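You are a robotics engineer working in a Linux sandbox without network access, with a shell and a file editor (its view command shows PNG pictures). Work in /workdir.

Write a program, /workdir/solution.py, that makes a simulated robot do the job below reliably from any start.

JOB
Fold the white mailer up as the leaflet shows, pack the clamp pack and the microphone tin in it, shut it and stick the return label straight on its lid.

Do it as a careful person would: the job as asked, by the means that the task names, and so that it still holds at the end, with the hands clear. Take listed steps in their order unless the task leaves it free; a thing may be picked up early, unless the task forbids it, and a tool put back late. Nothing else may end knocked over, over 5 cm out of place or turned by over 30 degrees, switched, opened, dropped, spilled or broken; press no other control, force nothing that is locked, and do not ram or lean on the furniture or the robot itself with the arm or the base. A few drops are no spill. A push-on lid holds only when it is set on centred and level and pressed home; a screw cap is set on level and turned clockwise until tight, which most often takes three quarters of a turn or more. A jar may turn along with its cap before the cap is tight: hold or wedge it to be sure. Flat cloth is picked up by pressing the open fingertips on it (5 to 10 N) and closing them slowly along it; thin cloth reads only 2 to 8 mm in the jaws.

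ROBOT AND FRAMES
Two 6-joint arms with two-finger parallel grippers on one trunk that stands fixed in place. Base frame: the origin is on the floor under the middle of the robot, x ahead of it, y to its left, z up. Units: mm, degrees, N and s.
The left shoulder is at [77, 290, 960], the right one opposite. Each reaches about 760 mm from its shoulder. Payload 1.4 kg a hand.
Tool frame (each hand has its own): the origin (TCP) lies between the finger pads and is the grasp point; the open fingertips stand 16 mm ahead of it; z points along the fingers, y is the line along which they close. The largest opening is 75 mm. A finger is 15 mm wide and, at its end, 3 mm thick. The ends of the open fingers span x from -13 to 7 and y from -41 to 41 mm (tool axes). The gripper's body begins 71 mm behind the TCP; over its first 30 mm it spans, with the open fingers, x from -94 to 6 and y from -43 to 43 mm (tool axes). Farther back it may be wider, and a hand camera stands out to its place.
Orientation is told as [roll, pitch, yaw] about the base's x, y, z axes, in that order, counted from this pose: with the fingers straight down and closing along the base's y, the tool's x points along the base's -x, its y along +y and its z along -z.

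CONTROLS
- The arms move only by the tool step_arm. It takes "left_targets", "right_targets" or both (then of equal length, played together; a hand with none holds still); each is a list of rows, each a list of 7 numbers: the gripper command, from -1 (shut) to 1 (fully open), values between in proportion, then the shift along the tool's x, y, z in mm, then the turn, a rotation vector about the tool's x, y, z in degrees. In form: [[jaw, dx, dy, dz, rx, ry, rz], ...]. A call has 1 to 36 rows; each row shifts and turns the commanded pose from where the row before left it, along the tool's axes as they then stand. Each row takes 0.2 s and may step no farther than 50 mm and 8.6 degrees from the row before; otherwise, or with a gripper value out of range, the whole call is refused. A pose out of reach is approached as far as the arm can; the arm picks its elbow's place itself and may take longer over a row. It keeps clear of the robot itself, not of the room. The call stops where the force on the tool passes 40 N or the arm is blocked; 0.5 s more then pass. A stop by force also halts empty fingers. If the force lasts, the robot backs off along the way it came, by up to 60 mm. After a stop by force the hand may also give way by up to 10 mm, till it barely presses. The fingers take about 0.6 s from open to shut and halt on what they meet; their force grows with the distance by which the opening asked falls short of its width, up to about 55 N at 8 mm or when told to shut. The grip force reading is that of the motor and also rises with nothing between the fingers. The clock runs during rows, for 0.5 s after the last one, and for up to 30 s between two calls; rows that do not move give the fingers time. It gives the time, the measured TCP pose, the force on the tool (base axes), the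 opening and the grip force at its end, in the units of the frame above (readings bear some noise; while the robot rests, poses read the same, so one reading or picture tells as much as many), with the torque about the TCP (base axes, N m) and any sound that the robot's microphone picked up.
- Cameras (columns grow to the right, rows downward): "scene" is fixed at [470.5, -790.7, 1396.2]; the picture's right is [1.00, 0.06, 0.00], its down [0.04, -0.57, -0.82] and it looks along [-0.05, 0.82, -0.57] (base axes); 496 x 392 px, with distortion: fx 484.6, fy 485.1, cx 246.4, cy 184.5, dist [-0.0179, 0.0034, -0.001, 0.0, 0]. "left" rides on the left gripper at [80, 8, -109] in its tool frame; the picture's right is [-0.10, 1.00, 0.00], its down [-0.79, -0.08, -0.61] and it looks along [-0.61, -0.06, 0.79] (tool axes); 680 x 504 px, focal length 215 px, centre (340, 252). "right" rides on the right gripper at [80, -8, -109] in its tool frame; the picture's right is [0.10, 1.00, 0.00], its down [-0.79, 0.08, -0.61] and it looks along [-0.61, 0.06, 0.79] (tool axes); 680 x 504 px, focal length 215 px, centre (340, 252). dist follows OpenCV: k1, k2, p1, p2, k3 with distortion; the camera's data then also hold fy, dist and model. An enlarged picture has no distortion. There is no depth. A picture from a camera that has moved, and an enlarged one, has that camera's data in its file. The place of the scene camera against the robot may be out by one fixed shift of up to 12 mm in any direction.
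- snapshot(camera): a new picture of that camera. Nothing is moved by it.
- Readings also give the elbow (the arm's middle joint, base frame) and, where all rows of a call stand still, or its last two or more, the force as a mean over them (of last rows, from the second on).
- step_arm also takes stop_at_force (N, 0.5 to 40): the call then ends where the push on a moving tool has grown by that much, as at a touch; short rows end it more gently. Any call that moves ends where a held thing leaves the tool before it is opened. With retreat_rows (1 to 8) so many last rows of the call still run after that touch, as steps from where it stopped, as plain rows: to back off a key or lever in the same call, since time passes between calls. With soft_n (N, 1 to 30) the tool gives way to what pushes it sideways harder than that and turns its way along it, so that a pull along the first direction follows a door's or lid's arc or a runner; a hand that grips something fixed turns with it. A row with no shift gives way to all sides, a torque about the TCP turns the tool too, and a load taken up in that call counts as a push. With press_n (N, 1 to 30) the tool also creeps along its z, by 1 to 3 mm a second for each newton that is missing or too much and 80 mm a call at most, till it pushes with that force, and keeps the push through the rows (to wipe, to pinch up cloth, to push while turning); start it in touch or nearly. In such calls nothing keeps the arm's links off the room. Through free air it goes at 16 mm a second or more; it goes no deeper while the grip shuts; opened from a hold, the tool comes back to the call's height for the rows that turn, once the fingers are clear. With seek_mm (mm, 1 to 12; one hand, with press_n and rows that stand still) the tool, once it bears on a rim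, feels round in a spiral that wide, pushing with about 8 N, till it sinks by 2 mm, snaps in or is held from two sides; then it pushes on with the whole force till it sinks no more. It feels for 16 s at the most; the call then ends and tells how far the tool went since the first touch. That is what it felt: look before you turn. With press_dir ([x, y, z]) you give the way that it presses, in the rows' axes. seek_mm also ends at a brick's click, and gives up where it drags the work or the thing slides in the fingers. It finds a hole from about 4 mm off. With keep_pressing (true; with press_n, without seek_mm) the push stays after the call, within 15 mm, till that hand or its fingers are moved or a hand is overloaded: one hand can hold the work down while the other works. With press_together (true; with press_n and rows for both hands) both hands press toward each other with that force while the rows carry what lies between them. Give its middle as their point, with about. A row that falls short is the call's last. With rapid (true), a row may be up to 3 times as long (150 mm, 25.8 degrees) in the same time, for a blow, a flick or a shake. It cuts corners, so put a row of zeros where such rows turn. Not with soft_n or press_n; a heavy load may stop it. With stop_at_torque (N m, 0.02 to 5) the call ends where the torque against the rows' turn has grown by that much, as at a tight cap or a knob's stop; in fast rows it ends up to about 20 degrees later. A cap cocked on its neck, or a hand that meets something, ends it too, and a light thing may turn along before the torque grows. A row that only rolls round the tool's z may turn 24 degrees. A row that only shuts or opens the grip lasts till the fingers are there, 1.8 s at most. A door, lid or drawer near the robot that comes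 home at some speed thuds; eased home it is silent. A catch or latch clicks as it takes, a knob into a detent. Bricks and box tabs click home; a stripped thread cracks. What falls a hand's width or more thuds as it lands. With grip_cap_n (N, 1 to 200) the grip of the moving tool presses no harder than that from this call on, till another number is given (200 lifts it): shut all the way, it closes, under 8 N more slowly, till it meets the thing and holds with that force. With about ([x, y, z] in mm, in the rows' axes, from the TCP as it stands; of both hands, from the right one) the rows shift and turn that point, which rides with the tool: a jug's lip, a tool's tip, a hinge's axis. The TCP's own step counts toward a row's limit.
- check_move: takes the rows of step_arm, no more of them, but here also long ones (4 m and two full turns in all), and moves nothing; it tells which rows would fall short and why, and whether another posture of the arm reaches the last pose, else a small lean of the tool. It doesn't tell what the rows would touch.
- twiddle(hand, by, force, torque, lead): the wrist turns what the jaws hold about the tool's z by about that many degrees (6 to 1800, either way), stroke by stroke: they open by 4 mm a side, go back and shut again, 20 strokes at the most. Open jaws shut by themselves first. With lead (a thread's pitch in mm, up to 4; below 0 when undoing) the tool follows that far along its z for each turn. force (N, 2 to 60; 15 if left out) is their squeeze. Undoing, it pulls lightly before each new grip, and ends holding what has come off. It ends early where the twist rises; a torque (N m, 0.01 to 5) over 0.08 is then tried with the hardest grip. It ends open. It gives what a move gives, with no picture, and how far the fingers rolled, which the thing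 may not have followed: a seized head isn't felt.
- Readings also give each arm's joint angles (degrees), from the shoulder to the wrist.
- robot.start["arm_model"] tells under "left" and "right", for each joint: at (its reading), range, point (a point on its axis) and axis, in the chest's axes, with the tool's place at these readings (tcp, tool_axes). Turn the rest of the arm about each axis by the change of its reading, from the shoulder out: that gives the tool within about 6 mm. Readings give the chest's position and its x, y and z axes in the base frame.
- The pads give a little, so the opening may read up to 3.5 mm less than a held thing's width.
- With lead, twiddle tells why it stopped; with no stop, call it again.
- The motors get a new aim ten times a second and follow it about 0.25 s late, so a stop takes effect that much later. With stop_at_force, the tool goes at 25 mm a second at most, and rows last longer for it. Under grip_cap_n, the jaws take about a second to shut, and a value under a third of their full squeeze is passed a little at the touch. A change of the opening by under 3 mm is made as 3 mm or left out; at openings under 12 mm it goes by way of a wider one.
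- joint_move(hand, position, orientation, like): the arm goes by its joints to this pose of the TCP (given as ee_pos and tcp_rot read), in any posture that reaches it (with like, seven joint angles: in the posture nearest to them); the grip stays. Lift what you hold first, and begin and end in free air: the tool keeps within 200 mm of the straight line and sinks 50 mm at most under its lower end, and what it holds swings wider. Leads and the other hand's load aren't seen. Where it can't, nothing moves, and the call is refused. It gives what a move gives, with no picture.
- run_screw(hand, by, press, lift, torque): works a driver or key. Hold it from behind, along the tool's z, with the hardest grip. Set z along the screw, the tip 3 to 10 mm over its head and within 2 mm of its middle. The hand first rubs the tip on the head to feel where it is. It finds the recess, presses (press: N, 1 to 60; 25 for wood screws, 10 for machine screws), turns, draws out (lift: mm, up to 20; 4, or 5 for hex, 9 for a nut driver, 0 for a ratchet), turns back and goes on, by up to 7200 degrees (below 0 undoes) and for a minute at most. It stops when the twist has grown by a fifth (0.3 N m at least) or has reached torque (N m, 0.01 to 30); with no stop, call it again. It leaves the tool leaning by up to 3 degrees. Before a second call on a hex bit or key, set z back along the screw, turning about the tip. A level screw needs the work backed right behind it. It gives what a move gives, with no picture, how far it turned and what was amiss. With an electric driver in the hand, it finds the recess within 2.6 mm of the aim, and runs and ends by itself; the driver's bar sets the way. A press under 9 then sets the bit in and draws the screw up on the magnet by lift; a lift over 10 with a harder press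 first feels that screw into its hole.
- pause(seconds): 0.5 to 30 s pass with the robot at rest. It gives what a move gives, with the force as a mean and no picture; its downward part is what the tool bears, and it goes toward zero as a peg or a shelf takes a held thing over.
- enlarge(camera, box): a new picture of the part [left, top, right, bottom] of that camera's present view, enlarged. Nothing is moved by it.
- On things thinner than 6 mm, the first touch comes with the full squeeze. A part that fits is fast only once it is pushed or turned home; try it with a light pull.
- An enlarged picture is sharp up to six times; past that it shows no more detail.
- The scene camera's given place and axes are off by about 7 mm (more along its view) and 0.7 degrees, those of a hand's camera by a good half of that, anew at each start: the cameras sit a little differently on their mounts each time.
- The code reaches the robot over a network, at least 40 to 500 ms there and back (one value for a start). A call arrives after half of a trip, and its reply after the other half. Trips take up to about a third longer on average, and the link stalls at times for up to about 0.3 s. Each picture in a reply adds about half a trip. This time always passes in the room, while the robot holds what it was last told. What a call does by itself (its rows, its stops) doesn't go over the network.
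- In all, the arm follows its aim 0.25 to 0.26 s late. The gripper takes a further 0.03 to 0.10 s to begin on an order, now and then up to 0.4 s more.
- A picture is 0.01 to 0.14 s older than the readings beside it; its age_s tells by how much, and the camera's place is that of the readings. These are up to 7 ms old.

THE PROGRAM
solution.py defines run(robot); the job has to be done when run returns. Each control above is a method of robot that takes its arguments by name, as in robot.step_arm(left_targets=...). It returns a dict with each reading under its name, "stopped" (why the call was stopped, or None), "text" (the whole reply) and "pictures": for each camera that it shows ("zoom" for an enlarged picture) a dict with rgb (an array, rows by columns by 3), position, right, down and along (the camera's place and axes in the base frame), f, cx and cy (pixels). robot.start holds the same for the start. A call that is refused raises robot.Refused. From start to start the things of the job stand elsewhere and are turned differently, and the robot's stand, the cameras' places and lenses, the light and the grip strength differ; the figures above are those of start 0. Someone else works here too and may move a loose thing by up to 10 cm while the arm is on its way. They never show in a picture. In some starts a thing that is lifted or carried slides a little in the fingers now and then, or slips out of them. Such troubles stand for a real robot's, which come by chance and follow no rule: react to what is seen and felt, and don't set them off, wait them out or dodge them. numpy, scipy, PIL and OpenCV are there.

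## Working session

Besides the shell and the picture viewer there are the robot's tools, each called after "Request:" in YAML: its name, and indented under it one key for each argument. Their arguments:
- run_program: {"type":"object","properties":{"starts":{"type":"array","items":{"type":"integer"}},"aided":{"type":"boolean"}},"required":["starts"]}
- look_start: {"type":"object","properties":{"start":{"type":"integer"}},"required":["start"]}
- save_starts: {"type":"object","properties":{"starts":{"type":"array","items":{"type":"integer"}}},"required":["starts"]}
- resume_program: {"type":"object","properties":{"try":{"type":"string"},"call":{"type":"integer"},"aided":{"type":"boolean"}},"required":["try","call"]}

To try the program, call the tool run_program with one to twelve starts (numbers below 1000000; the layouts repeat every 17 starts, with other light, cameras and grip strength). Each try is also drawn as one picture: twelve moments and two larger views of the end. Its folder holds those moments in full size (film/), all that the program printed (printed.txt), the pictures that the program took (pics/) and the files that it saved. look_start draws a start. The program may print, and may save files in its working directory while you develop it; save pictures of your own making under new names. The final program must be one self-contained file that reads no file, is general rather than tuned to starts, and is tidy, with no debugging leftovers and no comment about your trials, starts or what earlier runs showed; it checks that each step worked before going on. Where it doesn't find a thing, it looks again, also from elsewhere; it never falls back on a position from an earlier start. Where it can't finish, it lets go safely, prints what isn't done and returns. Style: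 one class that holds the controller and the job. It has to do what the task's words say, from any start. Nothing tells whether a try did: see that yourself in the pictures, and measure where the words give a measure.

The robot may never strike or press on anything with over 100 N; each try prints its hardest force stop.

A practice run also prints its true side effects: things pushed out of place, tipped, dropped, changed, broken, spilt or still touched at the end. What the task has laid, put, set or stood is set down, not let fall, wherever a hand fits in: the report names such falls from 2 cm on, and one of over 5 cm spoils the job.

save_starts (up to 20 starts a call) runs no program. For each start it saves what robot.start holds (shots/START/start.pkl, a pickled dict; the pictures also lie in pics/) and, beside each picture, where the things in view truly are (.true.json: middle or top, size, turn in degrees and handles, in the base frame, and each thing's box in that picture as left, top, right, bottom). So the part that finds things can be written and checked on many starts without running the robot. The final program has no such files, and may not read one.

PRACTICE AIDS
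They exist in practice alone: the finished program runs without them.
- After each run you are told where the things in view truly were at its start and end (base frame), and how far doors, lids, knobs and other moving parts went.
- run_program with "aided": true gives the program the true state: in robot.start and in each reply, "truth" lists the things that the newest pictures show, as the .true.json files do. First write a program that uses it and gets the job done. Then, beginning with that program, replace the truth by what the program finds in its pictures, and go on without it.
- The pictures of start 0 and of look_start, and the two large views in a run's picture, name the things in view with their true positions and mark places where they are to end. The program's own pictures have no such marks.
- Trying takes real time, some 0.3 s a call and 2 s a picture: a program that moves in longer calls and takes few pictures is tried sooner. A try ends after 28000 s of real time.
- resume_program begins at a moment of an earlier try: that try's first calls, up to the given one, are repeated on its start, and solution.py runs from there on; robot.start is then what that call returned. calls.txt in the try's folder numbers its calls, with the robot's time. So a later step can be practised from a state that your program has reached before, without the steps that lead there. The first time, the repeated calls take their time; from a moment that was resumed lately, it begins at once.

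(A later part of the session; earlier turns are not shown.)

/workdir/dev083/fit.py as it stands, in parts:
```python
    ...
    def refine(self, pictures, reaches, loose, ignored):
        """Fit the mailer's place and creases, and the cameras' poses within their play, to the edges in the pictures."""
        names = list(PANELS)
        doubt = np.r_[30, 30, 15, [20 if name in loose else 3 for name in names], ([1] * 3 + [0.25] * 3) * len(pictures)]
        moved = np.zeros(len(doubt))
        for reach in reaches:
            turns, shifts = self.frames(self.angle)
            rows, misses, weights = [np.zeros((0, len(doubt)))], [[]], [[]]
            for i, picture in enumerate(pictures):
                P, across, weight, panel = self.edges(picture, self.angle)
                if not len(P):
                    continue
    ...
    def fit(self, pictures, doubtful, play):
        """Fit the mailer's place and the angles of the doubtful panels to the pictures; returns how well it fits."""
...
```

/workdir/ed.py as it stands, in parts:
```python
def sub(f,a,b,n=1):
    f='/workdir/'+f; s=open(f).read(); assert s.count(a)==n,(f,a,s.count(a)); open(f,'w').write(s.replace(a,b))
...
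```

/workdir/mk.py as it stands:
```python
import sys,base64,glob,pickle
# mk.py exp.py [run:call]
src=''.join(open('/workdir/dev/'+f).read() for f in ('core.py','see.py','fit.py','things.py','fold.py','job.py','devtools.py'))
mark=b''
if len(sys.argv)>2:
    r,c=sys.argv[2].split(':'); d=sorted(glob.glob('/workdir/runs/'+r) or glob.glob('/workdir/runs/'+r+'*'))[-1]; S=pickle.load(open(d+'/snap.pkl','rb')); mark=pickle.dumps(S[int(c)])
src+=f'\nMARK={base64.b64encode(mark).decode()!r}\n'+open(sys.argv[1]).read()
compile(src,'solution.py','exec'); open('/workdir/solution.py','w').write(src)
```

```bash
cd /workdir && cat dev/job.py
```

```text
    # ---------------------------------------------------------------- packing

    def pick(self, hand, name, attempt):
        """Take a thing with the hand leaning as it has to in the mailer; returns its width and the pose it is taken in."""
        p, yaw, _ = self.find(hand, name, THING_TOP)
        away, round_ = self.stance(hand, p), len(THINGS[name][0]) > 4
        if round_:
            grips = [(turn_of(away @ DOWN)[2] + a, 48) for a in (0, 45, -45, 80, -80)]
        else:
            grips = sorted([(yaw + a, 56 if a % 180 else 40) for a in (0, 90, 180, 270)],
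                           key=lambda g: np.linalg.norm(turn_of(away.T @ turn(z=g[0]) @ DOWN)) + 3 * g[1])
        grips = [(turn(z=bearing) @ turn(y=-lean) @ DOWN, width) for lean in (PACKING_LEAN, 20, 38) for bearing, width in grips]
        grips = (grip for grip in grips if self.reaches(hand, [(p + z * UP, grip[0]) for z in (100, -16, 40)]))
        grips = list(islice(grips, 1 + attempt // 2))
        if not grips:
            raise RuntimeError('the %s is out of reach' % name)
        R, width = grips[-1]
        self.go(hand, (p + 90 * UP, R), (p + 30 * UP, R), jaw=min(width + 26, OPEN), rest=1)
        self.settle(hand, p + 30 * UP, R, within=2)
        near, turned = self.refind(hand, name, p, yaw)
        R = R if round_ else turn(z=turned) @ R
        self.go(hand, *[(self.goal[hand][0] + near - p - z * UP, R) for z in (15, 36)], step=6, rest=1)
        self.settle(hand, near - 12 * UP, R, within=2, tries=2)
        self.go(hand, jaw=0, rest=2, grip_cap_n=12)
        self.say('picked', hand)
        if abs(self.width(hand) - width) > 6:
            raise RuntimeError('the fingers missed the %s' % name)
        return self.width(hand), (near - 12 * UP, R)

    def set_down(self, hand, p, R):
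        self.go(hand, (p + 23 * UP, R), *self.touch(hand, p, R, -4 * UP), step=12, rest=1)
        self.say('set', hand)
        self.go(hand, jaw=self.width(hand) + 10, rest=2, grip_cap_n=200)
        p, back = self.tip(hand)[0], -R[:, 2] * [1, 1, 0]
        self.go(hand, (p, R), (p + 10 * back + 40 * UP, R), (p + 30 * back + 110 * UP, R), step=15, rest=1)

    def put_in(self, hand, name, v, attempt):
        """Carry a thing low to the mailer and set it down in it; if the hand is stopped, the thing is put back."""
        width, (home, taken) = self.pick(hand, name, attempt)
        R = self.slanted(hand, 0, np.degrees(np.arccos(-taken[2, 2])))
        try:
            self.lift(hand, 45)
            for path in ([(-6, SIDE[hand] * 175, 50)], [(-6, SIDE[hand] * 140, 88), (-6, v, 88)]):
                self.go(hand, *[self.pose(place, R) for place in path], step=20, rest=1)
                self.say('carried', hand)
                if self.width(hand) < width - 8:
                    raise RuntimeError('the %s has slipped out of the fingers' % name)
            self.settle(hand, *self.goal[hand][:2], within=2)
            self.set_down(hand, self.goal[hand][0] * [1, 1, 0] + (TABLE + 7) * UP, R)
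        except RuntimeError:
            if self.jaw[hand] < 5 and self.width(hand) > 10:
                self.lift(hand, 95)
                self.go(hand, (home + 85 * UP, taken), step=20)
                self.set_down(hand, home, taken)
            raise

    def pack(self, name, v):
        for attempt in range(6):
            self.attempt(self.put_in, 'left', name, v, attempt)
            if self.is_packed(name, self.inspect()):
                return
        raise RuntimeError('the %s is not in the mailer' % name)

    # ---------------------------------------------------------------- the label

    def take_label(self, hand):
        """Pinch the end of the label that stands out from its feeder and peel it off; returns the hand's stance to it."""
        middle, yaw = self.find_label(hand)
        M = turn(z=yaw)
        for lean, skew in product((45, 38, 30, 22), (0, 12, 24, 32)):
            stance = turn(x=-skew) @ turn(z=90) @ DOWN
            p, R, along = middle + M @ [-29, 0, 0], M @ turn(y=-lean) @ stance, M @ turn(y=-lean) @ -UP
            above, stance = [(p - 30 * along + 40 * UP, R), (p - 30 * along, R)], turn(y=-45) @ stance
            if self.reaches(hand, above + [(p, R), (p + M @ [-5, 0, 80], R), self.pose((-10, SIDE[hand] * 150, 170), self.box_R @ stance),
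                                           self.pose((-45, 0, 70), self.box_R @ stance)]):
                break
        self.go(hand, *above, jaw=44, rest=1)
        self.settle(hand, *above[1], within=2)
        middle, turned = self.refind(hand, 'return label', middle, yaw)
        M, R, shift = turn(z=turned) @ M, turn(z=turned) @ R, middle + turn(z=turned) @ M @ [-29, 0, 0] - p
        self.go(hand, (self.goal[hand][0] + shift + 30 * along, R), step=10, rest=1)
        self.settle(hand, p + shift, R, within=2, tries=2)
        self.go(hand, jaw=0, rest=2)
        self.say('pinch', hand)
        self.go(hand, (p + shift + M @ [-3, 0, 30], R), (p + shift + M @ [-5, 0, 80], R), step=8)
        return stance

    def show_label(self, hand, stance):
        """Show the label to the other hand's camera; returns how far it reaches past the tips, its offset and its skew."""
        R = self.box_R @ stance
        self.go(hand, self.pose((-10, SIDE[hand] * 150, 170), R))
        sheet = self.box_R @ turn(y=-45) @ np.array([[0, 0, 1], [0, 1, 0], [-1, 0, 0]])
        for roll in (-70, -55, -40, 0):
            pose = self.pose((-12, SIDE[hand] * 15, LID_TOP + 100), turn(*(roll * -sheet[:, 0])) @ R)
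            if self.reaches(hand, [pose]):
                break
        self.go(hand, pose, rest=1)
        p, shown = self.tip(hand)
        axes = shown @ R.T @ sheet
        picture = self.look_at(OTHER[hand], p + 30 * axes[:, 0], 85)
        score, middle, skew = self.match(picture, 'return label', p + 30 * axes[:, 0], 25, 1, range(-25, 26), axes)
        along, across, _ = (middle - p) @ axes
        self.log('   held %.2f' % score, roll, along, across, skew)
        if score < 0.27:
            raise RuntimeError('the label is not in the fingers')
        along, across, _ = turn(z=-skew) @ [along, across, 0]
        return along + 42.5, across, turn(*(-skew * sheet[:, 2])) @ R

    def stick_label(self, hand):
        """Lay the label on the lid from its far end, hold it there with the other hand and let go."""
        other = OTHER[hand]
        length, v, R = self.show_label(hand, self.take_label(hand))
        self.go(hand, self.pose((-12, 0, LID_TOP + 90), R), rest=1)
        self.see([self.view(other)])
        slopes = np.radians([65, 48, 35, 20, 6])
        arc = [self.pose((45 - length * np.cos(a), -v, LID_TOP + length * np.sin(a)), R) for a in slopes]
        self.go(hand, arc[0], step=8, rest=1)
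        self.settle(hand, *arc[0][:2], within=1.5)
        self.say('over', hand)
        self.go(hand, *[(p + self.goal[hand][0] - arc[0][0], R) for p, *_ in arc[1:]], step=5, rest=1)
        self.say('laid', hand)
        finger = self.slanted(other, 52, -12, 45)
        self.go(other, self.pose((18, SIDE[other] * 60, 140), finger), self.pose((18, 0, LID_TOP + 20), finger), jaw=0, rest=1)
        self.settle(other, *self.goal[other][:2], within=3, tries=1)
        self.go(other, *self.touch(other, *self.pose((18, 0, LID_TOP + 2), finger, -6 * UP)), rest=2)
        self.go(hand, jaw=12, rest=2)
        self.go(hand, self.pose((-55, 0, LID_TOP + 16), R), self.pose((-75, 0, LID_TOP + 36), R), step=6)
        self.go(hand, self.pose((-60, SIDE[hand] * 110, 130), R))
        self.aside(hand, 0)
        self.lift(other, 120)

    def label_on_lid(self):
        """The turn of the label on the lid, told by the strokes of its print; None if the lid is bare."""
        pictures = self.inspect('lid')[1::2]
        grid = np.stack(np.meshgrid(np.arange(-40, 43, 0.4), np.arange(-52, 52, 0.4), LID_TOP + 0.5, indexing='ij'), -1)[:, :, 0]
        ink = strokes = 0
        for picture in pictures:
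            level = np.nan_to_num(self.sample(self.tones(picture)[0][..., 1], self.project(picture, grid @ self.box_R.T + self.box_p)))
            along, across = np.gradient(level / np.median(level))
            ink += np.mean(np.hypot(along, across) > 0.04) / len(pictures)
            strokes += np.sum((along + 1j * across) ** 4)
        self.log('   on lid %.3f' % ink, np.angle(strokes, deg=True) / 4)
        return np.angle(strokes, deg=True) / 4 if ink > 0.02 else None

    def smooth_label(self, hand):
        """Press the label down all over."""
        R = self.slanted(hand, 12, 10, 0)
        self.go(hand, self.pose((0, 0, 120), R), self.pose((0, 0, LID_TOP + 16), R), jaw=24, rest=1)
        self.settle(hand, *self.goal[hand][:2], within=2, tries=2)
        for u in (0, 17, 34, -17, -34):
            self.go(hand, *self.touch(hand, *self.pose((u, 0, LID_TOP + 2), R, -7 * UP)), rest=2)
            self.go(hand, self.pose((u, 0, LID_TOP + 14), R))
        self.lift(hand, 120)

    def label(self):
        for _ in range(4):
            self.attempt(self.stick_label, 'right')
            if self.label_on_lid() is not None:
                self.attempt(self.smooth_label, 'left')
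                skew = self.label_on_lid()
                if skew is None or abs(skew) > 6 or self.angle['lid'] < 84:
                    break
                return
        raise RuntimeError('the label is not straight on the shut lid')

    # ---------------------------------------------------------------- the job

    def inspect(self, *doubtful):
        """Put the free hands aside and look at the mailer, twice with each if panels are in doubt; returns the pictures."""
        pictures = []
        for h in HANDS:
            if h not in self.grips:
                rolled = abs(self.box_R[:, 1] @ self.goal[h][1][:, 0]) > 0.4
                if doubtful:
                    self.aside(h, *([80] if rolled else [0, 80]))
                    pictures.append(self.view(h))
                self.aside(h, *([80, 0] if rolled and not doubtful else [0]))
                pictures.append(self.view(h))
        self.see(pictures, *doubtful)
        return pictures

    def let_go(self, *hands):
        """Open the fingers and draw the hands back the way that they came, a hand that holds the mailer last."""
        for h in sorted(hands, key=lambda h: h in self.grips):
            self.grips.pop(h, None)
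            p, R = self.tip(h)
            back = unit(UP - R[:, 2])
            for step in (dict(jaw=min(OPEN, self.width(h) + 25), rest=2, grip_cap_n=200), dict(step=15)):
                with suppress(RuntimeError):
                    self.go(h, (p + ('step' in step) * max(30, (TABLE + 130 - p[2]) / back[2]) * back, R), **step)

    def attempt(self, step, *arguments, hands=HANDS):
        """Run a step; if it meets with trouble, these hands let go."""
        try:
            step(*arguments)
            return True
        except RuntimeError as trouble:
            print('trouble:', trouble)
            self.say('trouble in %s: %s' % (getattr(step, '__name__', ''), trouble), *HANDS)
            self.let_go(*hands)
            return False

    def achieve(self, panel, least, step, *arguments, tries=4, also=()):
        """Repeat a step till the pictures show the panel at this angle at least."""
        for _ in range(tries):
            self.attempt(step, *arguments)
            self.inspect(panel, *also)
            self.say('> ' + panel)
            if self.angle[panel] >= least:
                return
        raise RuntimeError('the %s is not folded' % panel)

    def steady(self, hand, by, place):
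        """Have this hand, and no other, hold the mailer by its front wall, at this place."""
        if OTHER[hand] in self.grips or self.grips.get(hand, by) not in (self.by_front, self.by_rim):
            for h in list(self.grips):
                self.release(h)
            self.inspect()
        if hand not in self.grips:
            self.aside(hand, 80)
            self.grip(hand, by, self.angle['front'])
        elif self.grips[hand] != by:
            self.go(hand, self.grips[hand](hand, 90), jaw=26, rest=2)
            self.go(hand, by(hand, 90), rest=1)
            self.clamp(hand, by)
        self.bring(hand, 90, place)

    def bring(self, hand, angle, place):
        if np.linalg.norm(place - self.box_p) > 12 or abs(turn_of(self.box_R)[2]) > 4:
            self.carry(hand, angle, place)
            self.inspect()

    def take_bearings(self):
        for _ in range(3):
            self.locate_blank()
            if self.attempt(self.calibrate):
                return
        raise RuntimeError('the hands cannot be gauged against the blank')

    def square_blank(self):
        """Steer the flat blank to the working place, unless it lies there."""
        for press in (6, 7, 9, 11, 7, 11):
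            target = self.place_for(378, -8)
            self.log('target', target, 'from', self.box_p, turn_of(self.box_R)[2])
            if np.linalg.norm(target - self.box_p) < 18 and abs(turn_of(self.box_R)[2]) < 6:
                return
            self.attempt(self.steer, target, press)
            self.locate_blank()
        if np.linalg.norm(target - self.box_p) > 28 or abs(turn_of(self.box_R)[2]) > 10:
            raise RuntimeError('the blank cannot be brought to the working place')

    def prise_front(self):
        if np.linalg.norm(self.place_for(378, -8) - self.box_p) > 28 or abs(turn_of(self.box_R)[2]) > 10:
            self.square_blank()
        self.prise('right', (-109, -45), (-1, 0), (0, -1), 44)
        self.angle['front'] = 20

    def front_ear(self, hand):
        holder = OTHER[hand]
        self.steady(holder, self.by_front, self.place_for(378, -8))
        self.go(holder, self.by_front(holder, 82, 6))
        self.angle['front'] = 82
        self.fold_ear(hand, 'front')
        self.go(holder, self.by_front(holder, 90, 3))
        self.angle['front'] = 90

    def back_ear(self, hand):
        spots = [(u, -220) for u in (80, 130, 180)] * (hand == 'right')
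        self.steady(OTHER[hand], self.by_front, self.place_for(378, -8, hand=spots))
        if self.angle[hand + ' back ear'] < 25:
            self.crease_ear(hand, OTHER[hand])
        else:
            self.fold_ear(hand, 'back')

    def raise_back(self):
        if 'right' in self.grips:
            self.let_go('right')
            self.inspect('back')
        self.steady('left', self.by_rim, self.place_for(352, -8))
        self.go('left', self.by_rim('left', 90, 5))
        self.inspect('back')
        self.lift_back('right')
        self.release('left')

    def hold_for_side(self, hand):
        """Hold the mailer where this hand can roll its wall: for the left one by a back ear, then by the latched left wall."""
        if hand == 'left':
            if self.grips.get('right') != self.by_ear:
                self.achieve('back', 72, self.raise_back)
            self.bring('right', 85, self.place_for(390, -8, back=100, left=220))
            return
        place = self.place_for(384, 35, back=100, left=100)
        if self.grips.get('left') != self.by_side:
            if self.box_p[0] < 365:
                if 'right' not in self.grips:
                    self.steady('right', self.by_front, place)
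                self.bring('right', 89, place)
            self.grip('left', self.by_side, 90, 30)
        if 'right' in self.grips:
            self.release('right')
            self.inspect()
        self.bring('left', 90, place)

    def close_side(self, hand, tilt):
        """Roll a side wall over its ears and work it till its tab clicks into the slot."""
        holder, clicks = OTHER[hand], self.clicks
        outer, top, inner = panels = [hand + ' ' + panel for panel in ('outer', 'top', 'inner')]
        for _ in range(6):
            if sum(self.angle[panel] for panel in panels) < 225:
                ready = self.attempt(self.hold_for_side, hand) and self.attempt(self.roll_side, hand, tilt, hands=[hand])
            else:
                ready = holder in self.grips or self.attempt(self.steady, holder, self.by_front, self.place_for(384, 0, 100, 100))
                ready = ready and self.attempt(self.over_side, hand, hands=[hand])
            if ready:
                self.attempt(self.latch, hand, clicks, hands=[hand])
            if self.clicks > clicks:
                self.angle.update({'front': 89, 'back': 89, hand + ' front ear': 89, hand + ' back ear': 89, outer: 90, top: 82, inner: 98})
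                self.inspect(outer)
            else:
                self.inspect(*['back'] * (hand == 'left'), *panels)
            self.say('> ' + outer)
            if self.clicks > clicks and self.angle[outer] > 82:
                return
        raise RuntimeError('the %s wall is not latched' % hand)

    def over_side(self, hand):
        self.go(hand, self.pose((-12, SIDE[hand] * 80, 100), self.slanted(hand, 0, 30)), jaw=44)

    def latch(self, hand, clicks):
        self.squeeze(hand)
        self.go(hand, self.pose((0, SIDE[hand] * 80, 100), self.slanted(hand, 0, 30)))
        if self.clicks == clicks:
            self.press_home(hand)

    def wing(self, hand):
        holder = OTHER[hand]
        self.steady(holder, self.by_rim, self.place_for(388, 42, back=100, left=100, right=100))
        self.go(holder, self.by_rim(holder, 90, 6))
        self.aside(hand, 80)
        if self.angle[hand + ' wing'] < 25:
            self.crease(hand, self.by_wing, 102)
            self.angle[hand + ' wing'] = 50
        else:
            self.fold_wing(hand)

    def over_flap(self):
        """Hold the mailer with the left hand and bring the right one above the upright lid; returns its pose."""
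        self.steady('left', self.by_rim, self.place_for(388, 42, back=100, left=100, right=100))
        self.go('left', self.by_rim('left', 90, 6))
        self.aside('right', 80)
        high = self.pose((40, -130, 225), self.slanted('right', 40, 0, 90))
        self.go('right', high)
        return high

    def crease_flap(self):
        high = self.over_flap()
        self.crease('right', self.by_flap, 92)
        self.angle['flap'] = 45
        self.go('right', high)

    def shut(self):
        self.over_flap()
        self.fold_flap('right')
        self.release('left')
        self.aside('left', 80, 0)
        self.lead_in('right', 'left')
        self.press_lid('left', 'right')

    def fold_up(self):
        self.take_bearings()
        self.square_blank()
        self.take_bearings()
        self.achieve('front', 10, self.prise_front, tries=6)
        self.achieve('front', 84, self.raise_front, also=('left front ear', 'right front ear'))
        for hand in HANDS[::-1]:
            self.achieve(hand + ' front ear', 84, self.front_ear, hand)
        for hand in HANDS:
            self.achieve(hand + ' back ear', 84, self.back_ear, hand, tries=6)
        self.close_side('left', 13)
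        self.close_side('right', 24)
        self.attempt(self.release, 'left')
        self.inspect()

    def close_lid(self):
        for hand in HANDS:
            self.achieve(hand + ' wing', 82, self.wing, hand, tries=6)
        self.achieve('flap', 25, self.crease_flap)
        self.achieve('lid', 85, self.shut, tries=3, also=('flap',))

    def work(self):
        steps = [('fold the mailer up', self.fold_up), ('pack the clamp pack', partial(self.pack, 'clamp pack', -29)),
                 ('pack the microphone tin', partial(self.pack, 'microphone tin', 28)), ('shut the mailer', self.close_lid),
                 ('stick the label on', self.label)]
        try:
            while steps:
                steps[0][1]()
                steps.pop(0)
        except RuntimeError as trouble:
            print('Stopped: %s. Not done: %s.' % (trouble, ', '.join(name for name, _ in steps)))
            self.say('STOPPED %s' % trouble)
            self.let_go(*HANDS)
        for h in HANDS:
            self.attempt(partial(self.go, h, self.park(h), step=40), hands=())
```

```bash
cd /workdir && cat dev/things.py dev/devtools.py dev/all.py sumr.py
```

```text
    # ---------------------------------------------------------------- the things and the label

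    def match(self, picture, name, origin, extent, cell, yaws, axes=np.eye(3)):
        """Find a thing's outline on a plane, within `extent` of its origin; returns the score, the middle and the turn."""
        outline, tint = THINGS[name]
        size = int((np.linalg.norm(outline, axis=1).max() + 10) / cell)
        steps = cell * np.arange(-size - extent // cell, size + extent // cell + 1)
        grid = origin + steps[:, None, None] * axes[:, 0] + steps[:, None] * axes[:, 1]
        rgb = self.sample(self.tones(picture)[0], self.project(picture, grid))

        def directions(image):
            along, across = np.gradient(cv2.GaussianBlur(image, (0, 0), 0.8), axis=(0, 1))
            return (along + 1j * across) ** 2

        slope = np.nan_to_num(directions(np.log(rgb + 0.1)))
        slope = slope.sum(2) / (np.abs(slope).sum(2) + 0.003)
        features = np.nan_to_num(np.dstack([slope.real, slope.imag, np.clip(rgb @ tint, 0, 1)])).astype(np.float32)
        best = (-1.0, origin, 0.0)
        for yaw in yaws:
            inside = self.stencil(outline @ turn(z=yaw)[:2, :2].T / cell, size)
            around = cv2.dilate(inside, np.ones((2 * int(4 / cell) + 1,) * 2)) - inside
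            rim = directions(inside) / np.abs(directions(inside)).sum()
            pattern = np.dstack([rim.real, rim.imag, inside / inside.sum() - 0.7 * around / around.sum()]).astype(np.float32)
            scores = cv2.matchTemplate(features, pattern, cv2.TM_CCORR) / 2
            if scores.max() > best[0]:
                best = scores.max(), grid[size:, size:][np.unravel_index(scores.argmax(), scores.shape)], yaw
        return best

    def find(self, hand, name, top):
        """Look for a thing from above, from one place after another; returns the middle of its top, its turn and the picture."""
        for x, y, lean in ((400, 310, 20), (490, 310, 32), (310, 330, 8), (430, 420, 22), (420, 235, 26)):
            self.go(hand, (np.array([x, SIDE[hand] * y, top + 135]), turn(y=-lean) @ DOWN), jaw=0, rest=1)
            picture = self.look(hand)
            score, p, yaw = self.match(picture, name, np.array([440, SIDE[hand] * 260, top]), 290, 2, range(0, 180, 4))
            self.log('   find', name, '%.2f' % score, p, yaw)
            if score > 0.6:
                return p, yaw, picture
        raise RuntimeError('the %s is not to be seen' % name)

    def refind(self, hand, name, p, yaw):
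        """The place of a thing, and by how much its turn was misjudged, from a hand that is about to take it."""
        score, near, turned = self.match(self.look_at(hand, p, 75), name, p, 20, 1, yaw + np.arange(-10, 11))
        self.log('   refind', '%.2f' % score, near - p, turned - yaw)
        if score < 0.5 or np.linalg.norm(near - p) > 15:
            raise RuntimeError('the %s has been moved' % name)
        return near, turned - yaw

    def find_label(self, hand):
        """The middle of the label and its turn, counted along it toward the feeder, which is cooler in colour than the table."""
        p, yaw, picture = self.find(hand, 'return label', LABEL_TOP)
        patch = np.stack(np.meshgrid(np.linspace(65, 95, 5), np.linspace(-40, 40, 9), 0), -1)[:, :, 0]

        def warmth(angle):
            rgb = np.nan_to_num(self.sample(self.tones(picture)[0], self.project(picture, p + patch @ turn(z=angle).T)))
            return np.mean((rgb[..., 0] - rgb[..., 2]) / (rgb[..., 0] + rgb[..., 2] + 0.05))

        self.log('   warmth', warmth(yaw), warmth(yaw - 180))
        return p, min((yaw, yaw - 180), key=warmth)

    def is_packed(self, name, pictures):
        score, p, _ = max((self.match(picture, name, self.at(0, 0, 20), 60, 1.5, range(0, 180, 6)) for picture in pictures),
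                          key=lambda found: found[0])
        self.log('   packed', name, '%.2f' % score, self.local(p))
        return score > 0.42 and (np.abs(self.local(p)[:2]) < (35, 60)).all()

import pickle, base64, zlib, time
np.set_printoptions(precision=1, suppress=True, linewidth=200)
SHORT={'front':'F','back':'B','lid':'lid','flap':'flap','left front ear':'LFe','right front ear':'RFe','left back ear':'LBe','right back ear':'RBe','left outer':'Lo','right outer':'Ro','left top':'Lt','right top':'Rt','left inner':'Li','right inner':'Ri','left wing':'Lw','right wing':'Rw'}
HIST=[]; SEES=[]; MATCHES=[]; SNAP={}; PICS=[]; LINES=[]
def plain(k): return k.replace('white mailer ','').replace(' wall top',' top').replace(' wall','').replace('tuck ','').replace('lid wing','wing')
class Dev(MailerJob):
    quality=0
    def __init__(s, robot):
        s.ncall=0; s.tag=''; s.known={}
        class W:
            def __getattr__(w, n):
                a=getattr(robot,n)
                if n in ('start','Refused'): return a
                def f(**k):
                    s.ncall+=1; r=a(**k)
                    if r.get('truth') is not None: s.truth=r['truth']
                    for line in r['text'].split('\n'):
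                        if n!='check_move' and any(x in line for x in ('sound','heard','click','stopped','reach','thud')): s.log('   !',s.ncall,line[:130])
                    return r
                return f
        st=dict(robot.start)
        if 'arm_model' not in st or 'left' not in st.get('pictures',{}) or st['time']>0:
            s.robot=W(); s.state=st; s.truth=st.get('truth'); return
        super().__init__(W()); s.truth=st.get('truth')
    def log(s,*a): LINES.append(' '.join(str(x) for x in a))
    def on_look(s, camera, picture, reply):
        pic={k:v for k,v in picture.items() if k!='rgb'}; pic['jpg']=cv2.imencode('.jpg',picture['rgb'][...,::-1],[cv2.IMWRITE_JPEG_QUALITY,96,cv2.IMWRITE_JPEG_SAMPLING_FACTOR,cv2.IMWRITE_JPEG_SAMPLING_FACTOR_444])[1]
        import sys as _s; f=_s._getframe(); names=[]
        while f: names.append(f.f_code.co_name); f=f.f_back
        s.tag=' '.join([n for n in names if n not in ('on_look','look','look_at','view','<listcomp>','<genexpr>')][:2][::-1])
        PICS.append(dict(tag=s.tag,call=s.ncall,cam=camera,pic=pic,truth=reply.get('truth'),box=(s.box_p,s.box_R),tips={h:s.tip(h) for h in HANDS},jaw={h:s.state[h+'_grip_width'] for h in HANDS},q={h:s.joints(h) for h in HANDS},ang=dict(s.angle),gauge=getattr(s,'gauge',None),grips=list(s.grips)))
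    def move(s,*a,**k):
        try: super().move(*a,**k)
        finally:
            s.snap(); HIST.append(dict(call=s.ncall,r=None,cmd=dict(s.command),goal=dict(s.goal),state={k:v for k,v in s.state.items() if k not in ('pictures','truth')}))
    def T(s): return {plain(t['name']):t for t in s.truth or []}
    def ang(s):
        T=s.T(); o=' '.join(f"{v}={T[k]['now']:.0f}" for k,v in SHORT.items() if k in T and abs(T[k]['now'])>0.6)
        if 'white mailer' in T: c,y,t=s.true_box(); c=s.local(c); o+=f" |box {c[0]:.0f},{c[1]:.0f},{c[2]:.0f} y{(y-turn_of(s.box_R)[2]+90)%180-90:.0f} t{t}"
        return o
    def say(s, tag, *hands):
        o=f'{s.ncall:3d} {tag}'
        for h in hands:
            f=lambda a,d=0:','.join(f'{x:.{d}f}' for x in a); t=s.local(s.tip(h)[0])
            o+=f" {h[0].upper()}({f(t)}) d({f(s.local(s.goal[h][0])-t)}) r({f(s.box_R.T@turn_of(s.goal[h][1]@s.tip(h)[1].T))}) F({f(s.box_R.T@s.force(h))}) w{s.state[h+'_grip_width']:.0f}"
        if tag[0]=='>': o+=f' @{s.box_p[0]:.0f},{s.box_p[1]:.0f},{turn_of(s.box_R)[2]:.0f}'
        s.log(o,s.ang()); s.snap()
    def zoom(s, P, half, cam='scene'): return s.look_at(cam,P,half) if cam!='scene' else s.look('scene')
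    def gauged(s,p): g=getattr(s,'gauge',(0,A(0,0,0))); return turn(z=g[0])@np.array(p,float)+g[1]
    def true_box(s):
        m=s.T()['white mailer']; return s.gauged(m['centre']),m['yaw']+90+getattr(s,'gauge',(0,))[0],m['tilt']
    def calibrate(s):
        super().calibrate(); T={}
        for p in PICS[-3:]: T.update({t['name']:t for t in p['truth'] or []})
        if 'white mailer' in T:
            m=T['white mailer']; d=(turn_of(s.box_R)[2]-m['yaw']-90+90)%180-90; s.gauge=(d,np.r_[(s.box_p-turn(z=d)@np.array(m['centre']))[:2],0]); s.log('gauge %.1f'%d,s.box_p[:2]-m['centre'][:2])
        s.roomz=zlib.compress(np.clip(s.room,-99,99).astype(np.int8).tobytes()); s.snap()
    def gather(s,n):
        T={}
        for p in PICS[-n:]: T.update({plain(t['name']):t for t in p['truth'] or []})
        s.truth=list(T.values()) or s.truth
    def see(s,pictures,*doubtful,play=180):
        n=len(pictures); SEES.append(dict(pics=list(range(len(PICS)-n,len(PICS))),doubt=doubtful,play=play,box=(s.box_p,s.box_R),ang=dict(s.angle))); s.gather(n); p0=s.box_p
        try: super().see(pictures,*doubtful,play=play)
        finally:
            T=s.T(); e=''
            if 'white mailer' in T: c,y,t=s.true_box(); c=s.local(c); e=f"err {c[0]:.0f},{c[1]:.0f},{(y-turn_of(s.box_R)[2]+90)%180-90:.0f}"
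            s.log(f"{s.ncall:3d}   see q{s.quality:.2f} moved {np.linalg.norm(s.box_p-p0):.0f} {e}",' '.join(f"{SHORT[k]}={s.angle[k]:.0f}"+(f"/{T[k]['now']:.0f}" if k in T else '') for k in doubtful)); s.snap()
    def match(s,picture,name,*a):
        r=super().match(picture,name,*a); k=[i for i,p in enumerate(PICS) if p['pic']['p'] is picture['p']]
        MATCHES.append((k[-1] if k else None,name,a,r)); t=k and {t['name']:t for t in PICS[k[-1]]['truth'] or []}.get(name)
        if t: s.log(f"{s.ncall:3d}   match {name} {r[0]:.2f} err",s.box_R.T@(r[1]-s.gauged(t['centre'])),'true yaw %.0f tilt %.0f'%(t['yaw']+s.gauge[0]-turn_of(s.box_R)[2],t['tilt']))
        return r
    def force(s,h): return np.array(s.state[h+'_ft_force'])
    def snap(s):
        d={k:v for k,v in s.__dict__.items() if k not in ('robot','state','truth','views','room','roomz','rim','carries')}
        d['grips']={h:getattr(b,'__name__','by_ear') for h,b in s.grips.items()}
        d['state']={k:v for k,v in s.state.items() if k not in ('pictures','truth','arm_model')}
        SNAP[s.ncall]=(zlib.compress(pickle.dumps(d)),getattr(s,'roomz',None))
    def restore(s,mark):
        d,s.roomz=mark; s.__dict__.update(pickle.loads(zlib.decompress(d))); s.views=[]; s.rim=s.blank_edges(); s.carries=np.array([[s.hangs_on(b,a) for b in PANELS] for a in PANELS])
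        s.grips={h:getattr(s,b) for h,b in s.grips.items()}
        if s.roomz: s.room=np.frombuffer(zlib.decompress(s.roomz),np.int8).reshape(MAP.shape[:2]).astype(float)
def run(robot):
    s=Dev(robot)
    try:
        if MARK: s.restore(pickle.loads(base64.b64decode(MARK)))
        experiment(s)
    except Exception as e:
        import traceback; s.log('ERR',e,[f'{f.name}:{f.lineno}' for f in traceback.extract_tb(e.__traceback__)][2:])
    finally:
        pickle.dump((PICS,s.white,SEES,MATCHES),open('log.pkl','wb')); pickle.dump(SNAP,open('snap.pkl','wb')); pickle.dump((HIST,s.arm),open('hist.pkl','wb')); open('lines.txt','w').write('\n'.join(LINES)+'\n')
def sd(a): return np.sin(np.radians(a))
def cd(a): return np.cos(np.radians(a))
A=lambda *a: np.array(a,float)
def experiment(s):
    s.work()
import sys,glob,re
# sumr.py RUN : one compact report per start
for d in sorted(glob.glob('/workdir/runs/'+sys.argv[1]+'*'),key=lambda d:int(d.split('start')[-1])):
    try: L=open(d+'/lines.txt').read().split('\n')
    except Exception as e: print(d,'no log'); continue
    k=int(d.split('start')[-1]); out=[]; seq=[]; q=[]
    for l in L:
        m=re.match(r'\s*(\d+) > ([a-z ]+)@',l)
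        if m: seq.append(''.join(w[0] for w in m.group(2).split()).upper() if ' ' in m.group(2).strip() else m.group(2).strip()); continue
        m=re.search(r'(\d+)   see q([\d.]+) moved (\d+) err (-?\d+),(-?\d+),(-?\d+)(.*)',l)
        if m:
            q.append(float(m.group(2))); bad=[x for x in re.findall(r'(\w+)=(-?\d+)/(-?\d+)',m.group(7)) if abs(int(x[1])-int(x[2]))>8]
            if max(abs(int(m.group(4))),abs(int(m.group(5))))>5 or abs(int(m.group(6)))>3 or bad: out.append(l.strip()[:110])
        elif re.search('trouble|STOP|ERR|thud|crack',l): out.append(re.sub(r' [LR]\(.*','',l.strip()).replace('out of reach, approached as far as the arm can','short').replace('; the commanded pose is now the measured one','')[:170])
        elif re.search('on lid|packed|held|dodge',l) and '!' not in l: out.append(l.strip()[:90])
    print(f'== {k} (layout {k%17})',' '.join(seq),'| minq %.2f'%min(q or [0]),'| last call',([re.match(r'\s*(\d+) ',l).group(1) for l in L if re.match(r'\s*(\d+) ',l)] or ['?'])[-1])
    for o in out: print('   ',o)
```

```bash
cd /workdir && python3 - <<'E'
from ed import *
sub('dev/fit.py',"([1] * 3 + [0.25] * 3)","([2.5] * 3 + [0.6] * 3)")
E
cat ed.py; cat dry.py; time python3 dry.py 0,2,4,10,16 4
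```

```text
def sub(f,a,b,n=1):
    f='/workdir/'+f; s=open(f).read(); assert s.count(a)==n,(f,a,s.count(a)); open(f,'w').write(s.replace(a,b))
def fn(f,name,new):
    """replace a method"""
    import re
    f='/workdir/'+f; s=open(f).read(); a=s.index('    def %s('%name)
    m=re.search(r'\n\n(    def |    @|    # ---)',s[a:]); b=a+m.start()+1 if m else len(s)
    open(f,'w').write(s[:a]+new.lstrip('\n')+s[b:])
# dry.py layout[,layout] [lim] [exp.py]: run the job on a perfect fake robot, report clearances per call
import sys,types,traceback
exec(open('/workdir/dev/plan.py').read())
src=''.join(open('/workdir/dev/'+f).read() for f in ('core.py','see.py','fit.py','things.py','fold.py','job.py','devtools.py'))+'\nMARK=""\n'+open(sys.argv[3] if len(sys.argv)>3 else '/workdir/dev/all.py').read()
G={}; exec(src,G); ROOMS=pickle.load(open('/workdir/tmp/rooms.pkl','rb'))
def short(a): return {v:a[k] for k,v in G['SHORT'].items()}
class Dry(G['MailerJob']):
    lim=float(sys.argv[2]) if len(sys.argv)>2 else 4
    def __init__(d,k):
        d.q={}; d.ncall=0; d.out={}; d.k=k
        super().__init__(Rb); d.state=dict(d.state); d.room,d.T,d.box_p,d.box_R=ROOMS[k]; d.obst=[]
        t=d.T['return label']; M=turn(z=(t['yaw']+180)%180-90); d.lab=(A(*t['centre']),M); d.obst.append(('feeder',d.lab[0]+M@A(41,0,-38),M,A(60,59,37.5)))
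        a,b=[A(*d.T[n]['centre']) for n in ('clamp pack','microphone tin')]; M=turn(z=np.degrees(np.arctan2(*(a-b)[1::-1])))
        d.obst+=[('tray',(a+b)/2-A(0,0,8),M,A(100,55,4)),('pack',a,M,A(22,28,8.5)),('tin',b,M,A(23,23,8.5))]
        for h in HANDS: d.goal[h]=d.full(d.park(h)); d.q[h]=ik(h,*d.park(h))[0]
        d.cur={h:(*d.tip(h),0) for h in HANDS}
    def joints(d,h): return d.q[h] if h in d.q else super().joints(h)
    def tip(d,h): return d.goal[h][:2] if hasattr(d,'goal') else super().tip(h)
    def body(d,P,r): return min((boxd([P[:,0]-165,np.abs(P[:,2]-875)-15,np.abs(P[:,1])-420])-r)[:-16].min(),(boxd([np.hypot(P[:,0]-60,np.abs(P[:,1])-300)-55,np.abs(P[:,2]-950)-70])-r)[:-22].min())
    def hindrance(d,h,poses):
        T=d.track(h,poses,40,8); q=d.joints(h)
        for p,R,j in T or []:
            q=d.solve(h,p,R,q)[0]
            if d.body(*hand_pts(s,h,p+R@TIP,R,j,q)[:2])<8: return 'body'
        return 'out of reach' if T is None else ''
    def move(d,left=None,right=None,jaw=None,step=30.,swing=7.,rest=0,**o):
        st=[f for f in traceback.extract_stack()[1:-1] if f.name not in('go','experiment','achieve','settle','attempt')]; where=' '.join(f.name for f in st[-2:])+f':{st[-1].lineno}'
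        d.ncall+=1; d.jaw.update(jaw or {}); paths={h:d.off_body(h,p) for h,p in zip(HANDS,(left,right)) if p}; T={h:d.track(h,p,step,swing) for h,p in paths.items()}; w={}
        for h in T:
            if T[h] is None: w[h[0]+'UNREACH']=-[k for k in range(len(paths[h])) if d.track(h,paths[h][:k+1],step,swing) is None][0]; T[h]=[]; d.q[h]=ik(h,*paths[h][-1][:2])[0]
        s.box_p,s.box_R=d.box_p,d.box_R; n=max([len(t) for t in T.values()]+[0])
        X=card(short(d.angle)); names=np.concatenate([[n]*len(x) for n,x in X.items()]); Xw=np.concatenate(list(X.values()))
        for k in range(n):
            for h in T:
                if T[h]:
                    p,R,j=T[h][min(k,len(T[h])-1)]; d.q[h]=d.solve(h,p,R,d.joints(h))[0]; d.cur[h]=(p+R@TIP,R,j)
            for h in T if (n-1-k)%2==0 else []:
                o_=G['OTHER'][h]; P,r,dep=hand_pts(s,h,*d.cur[h],d.joints(h)); f,b,_=hand_sdf(s,o_,*d.goal[o_][:2],d.jaw[o_],d.joints(o_),P) if o_ not in T else hand_sdf(s,o_,*d.cur[o_],d.joints(o_),P)
                c=[('arm',(np.minimum(f,b)-r).min()-(0 if 'label' in where or 'lid' in where else 18)),('board',d.body(P,r)-4),('joint',d.margin(h,d.joints(h))+1)]
                c+=[(nm,(boxd((np.abs((P-c0)@M)-hs).T)-r).min()) for nm,c0,M,hs in d.obst if not any(x in where for x in ('pick','take_label','put_in','set_down'))]
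                if st[-1].name in ('aside','over_flap','stick_label','take_label','show_label','pick','find') or 'back=' in (st[-1].line or ''):
                    f,b,_=hand_sdf(s,h,*d.cur[h],d.joints(h),Xw); c.append((':'+names[np.minimum(f+4,b).argmin()],np.minimum(f+4,b).min()))
                for nm,v in c: w[h[0]+nm]=min(w.get(h[0]+nm,999),v)
        for h in paths:
            d.goal[h]=d.full(paths[h][-1]); d.jaw[h]=d.cur[h][2]; d.cur[h]=(*d.goal[h][:2],d.jaw[h])
        for h in HANDS: d.state[h+'_grip_width']=getattr(d,'w',51)
        for k,v in w.items():
            if v<d.lim: OUT.setdefault((where,k),{}).setdefault(d.k,[]).append(v)
    def say(d,*a):
        if 'trouble' in a[0] or 'STOP' in a[0]: print(d.k,a[0])
        if a[0]=='squeezed': d.clicks+=1
    def log(d,*a):
        if 'dodge' in a[0] or 'target' in a[0]: print(d.k,traceback.extract_stack()[-6].name,*a)
    def see(d,*a,**k):
        if 'flap' in a: d.angle['flap']=max(d.angle['flap'],45)
    def view(d,*a): return {}
    def look(d,*a): return {}
    look_at=look
    def calibrate(d):
        for h in HANDS: d.go(h,d.park(h))
    locate_blank=calibrate
    def steer(d,target,press): super().steer(target,press); d.box_p,d.box_R=target,np.eye(3)
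    def match(d,pic,n,origin,*a):
        if len(a)>3: return 1,origin,0
        t=d.T[n]; return 1,A(*t['centre'][:2],origin[2]),(t['yaw'] if n!='return label' else (t['yaw']+180)%180-90)
    def refind(d,h,n,p,yaw):
        d.w=48 if 'tin' in n else 40 if abs((d.goal[h][1][:,1]@turn(z=yaw)[:,0]))<0.5 else 56; print(d.k,'grip 56') if d.w==56 and 'pack' in n else 0; return p,0
    def is_packed(d,*a): return True
    def find_label(d,h): return d.find(h,'return label',815.5)[:2]
    def label_on_lid(d): d.inspect('lid'); return 0
OUT={}
for k in (range(17) if sys.argv[1]=='all' else eval('['+sys.argv[1]+']')):
    d=Dry(k)
    try: G['experiment'](d)
    except Exception as e: print(k,'ERR',e,[f'{f.name}:{f.lineno}' for f in traceback.extract_tb(e.__traceback__)][2:])
for (where,k),v in OUT.items(): print(where,k,' '.join(f'{n}:{min(x):.0f}' for n,x in v.items()) if len(v)<7 else f'x{len(v)} {min(map(min,v.values())):.0f}..{max(map(min,v.values())):.0f}')
0 <module> target [378.  -8. 740.] from [432.  -7. 740.] -31.0
0 <module> target [378.  -8. 740.] from [378.  -8. 740.] 0.0
2 <module> target [372.  10. 740.] from [449.  70. 740.] 51.0
2 <module> target [372.  10. 740.] from [372.  10. 740.] 0.0
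2 hold_for_side    dodge left 3
4 <module> target [378.  -8. 740.] from [419. -56. 740.] -23.0
4 <module> target [378.  -8. 740.] from [378.  -8. 740.] 0.0
10 <module> target [333. -17. 740.] from [249.  96. 740.] -14.999999999999998
10 <module> target [333. -17. 740.] from [333. -17. 740.] 0.0
10 attempt    dodge right 6
10 front_ear    dodge right 3
10 front_ear    dodge left 3
16 <module> target [324. -14. 740.] from [272.   2. 740.] 23.0
16 <module> target [324. -14. 740.] from [324. -14. 740.] 0.0
16 prise_front    dodge right 3
16 prise_front    dodge right 3
16 attempt    dodge right 9
16 attempt    dodge right 3
16 front_ear    dodge right 6
16 front_ear    dodge left 6
raise_front sweep:868 rarm 0:-1 2:-1 4:-1 10:-4 16:-4
fold_up raise_front:973 rarm 0:-9 2:-8 4:-9 10:-9 16:-9
fold_up raise_front:979 rarm 0:-7 2:-7 4:-7 10:-7 16:-7
raise_front lift:889 larm 0:-7 2:-7 4:-7 10:-8 16:-8
front_ear fold_ear:1057 rarm 0:-3 2:-3 4:-3 10:-8 16:-12
fold_ear sweep:868 rarm 0:2 2:2 4:2 10:3 16:1
front_ear fold_ear:1057 larm 0:-3 2:-3 4:-3 10:-7 16:-11
fold_ear sweep:868 larm 0:2 2:2 4:2 10:4 16:1
back_ear crease_ear:1076 larm 0:1 2:1 4:1 10:1 16:1
back_ear crease_ear:1076 rarm 0:1 2:1 4:1 10:1 16:1
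crease_flap over_flap:1616 l:Lo 0:2 2:2 4:2 10:2 16:2
crease_flap crease:1186 rarm 0:-2 2:-2 4:-2 10:-2 16:-2
crease_flap crease:1188 rarm 0:-2 2:-2 4:-2 10:-2 16:-2
shut over_flap:1616 l:Lo 0:2 2:2 4:2 10:2 16:2
label stick_label:1392 l:lid 0:2 2:2 4:2 10:2 16:2
label stick_label:1392 l:B 0:-1 2:-1 4:-1 10:-1 16:-1
back_ear crease_ear:1071 rfeeder 10:3
back_ear crease_ear:1072 rfeeder 10:-2 16:2
stick_label take_label:1344 rjoint 10:3
stick_label take_label:1348 rjoint 10:3
stick_label take_label:1352 rjoint 10:4
fold_up raise_front:968 rarm 16:1
back_ear crease_ear:1070 rfeeder 16:3
real	0m31.700s
user	0m31.692s
sys	0m0.184s
```

```bash
cd /workdir && python3 mk.py dev/all.py && rm -rf dev084 && cp -r dev dev084
```

```text
(no output)
```

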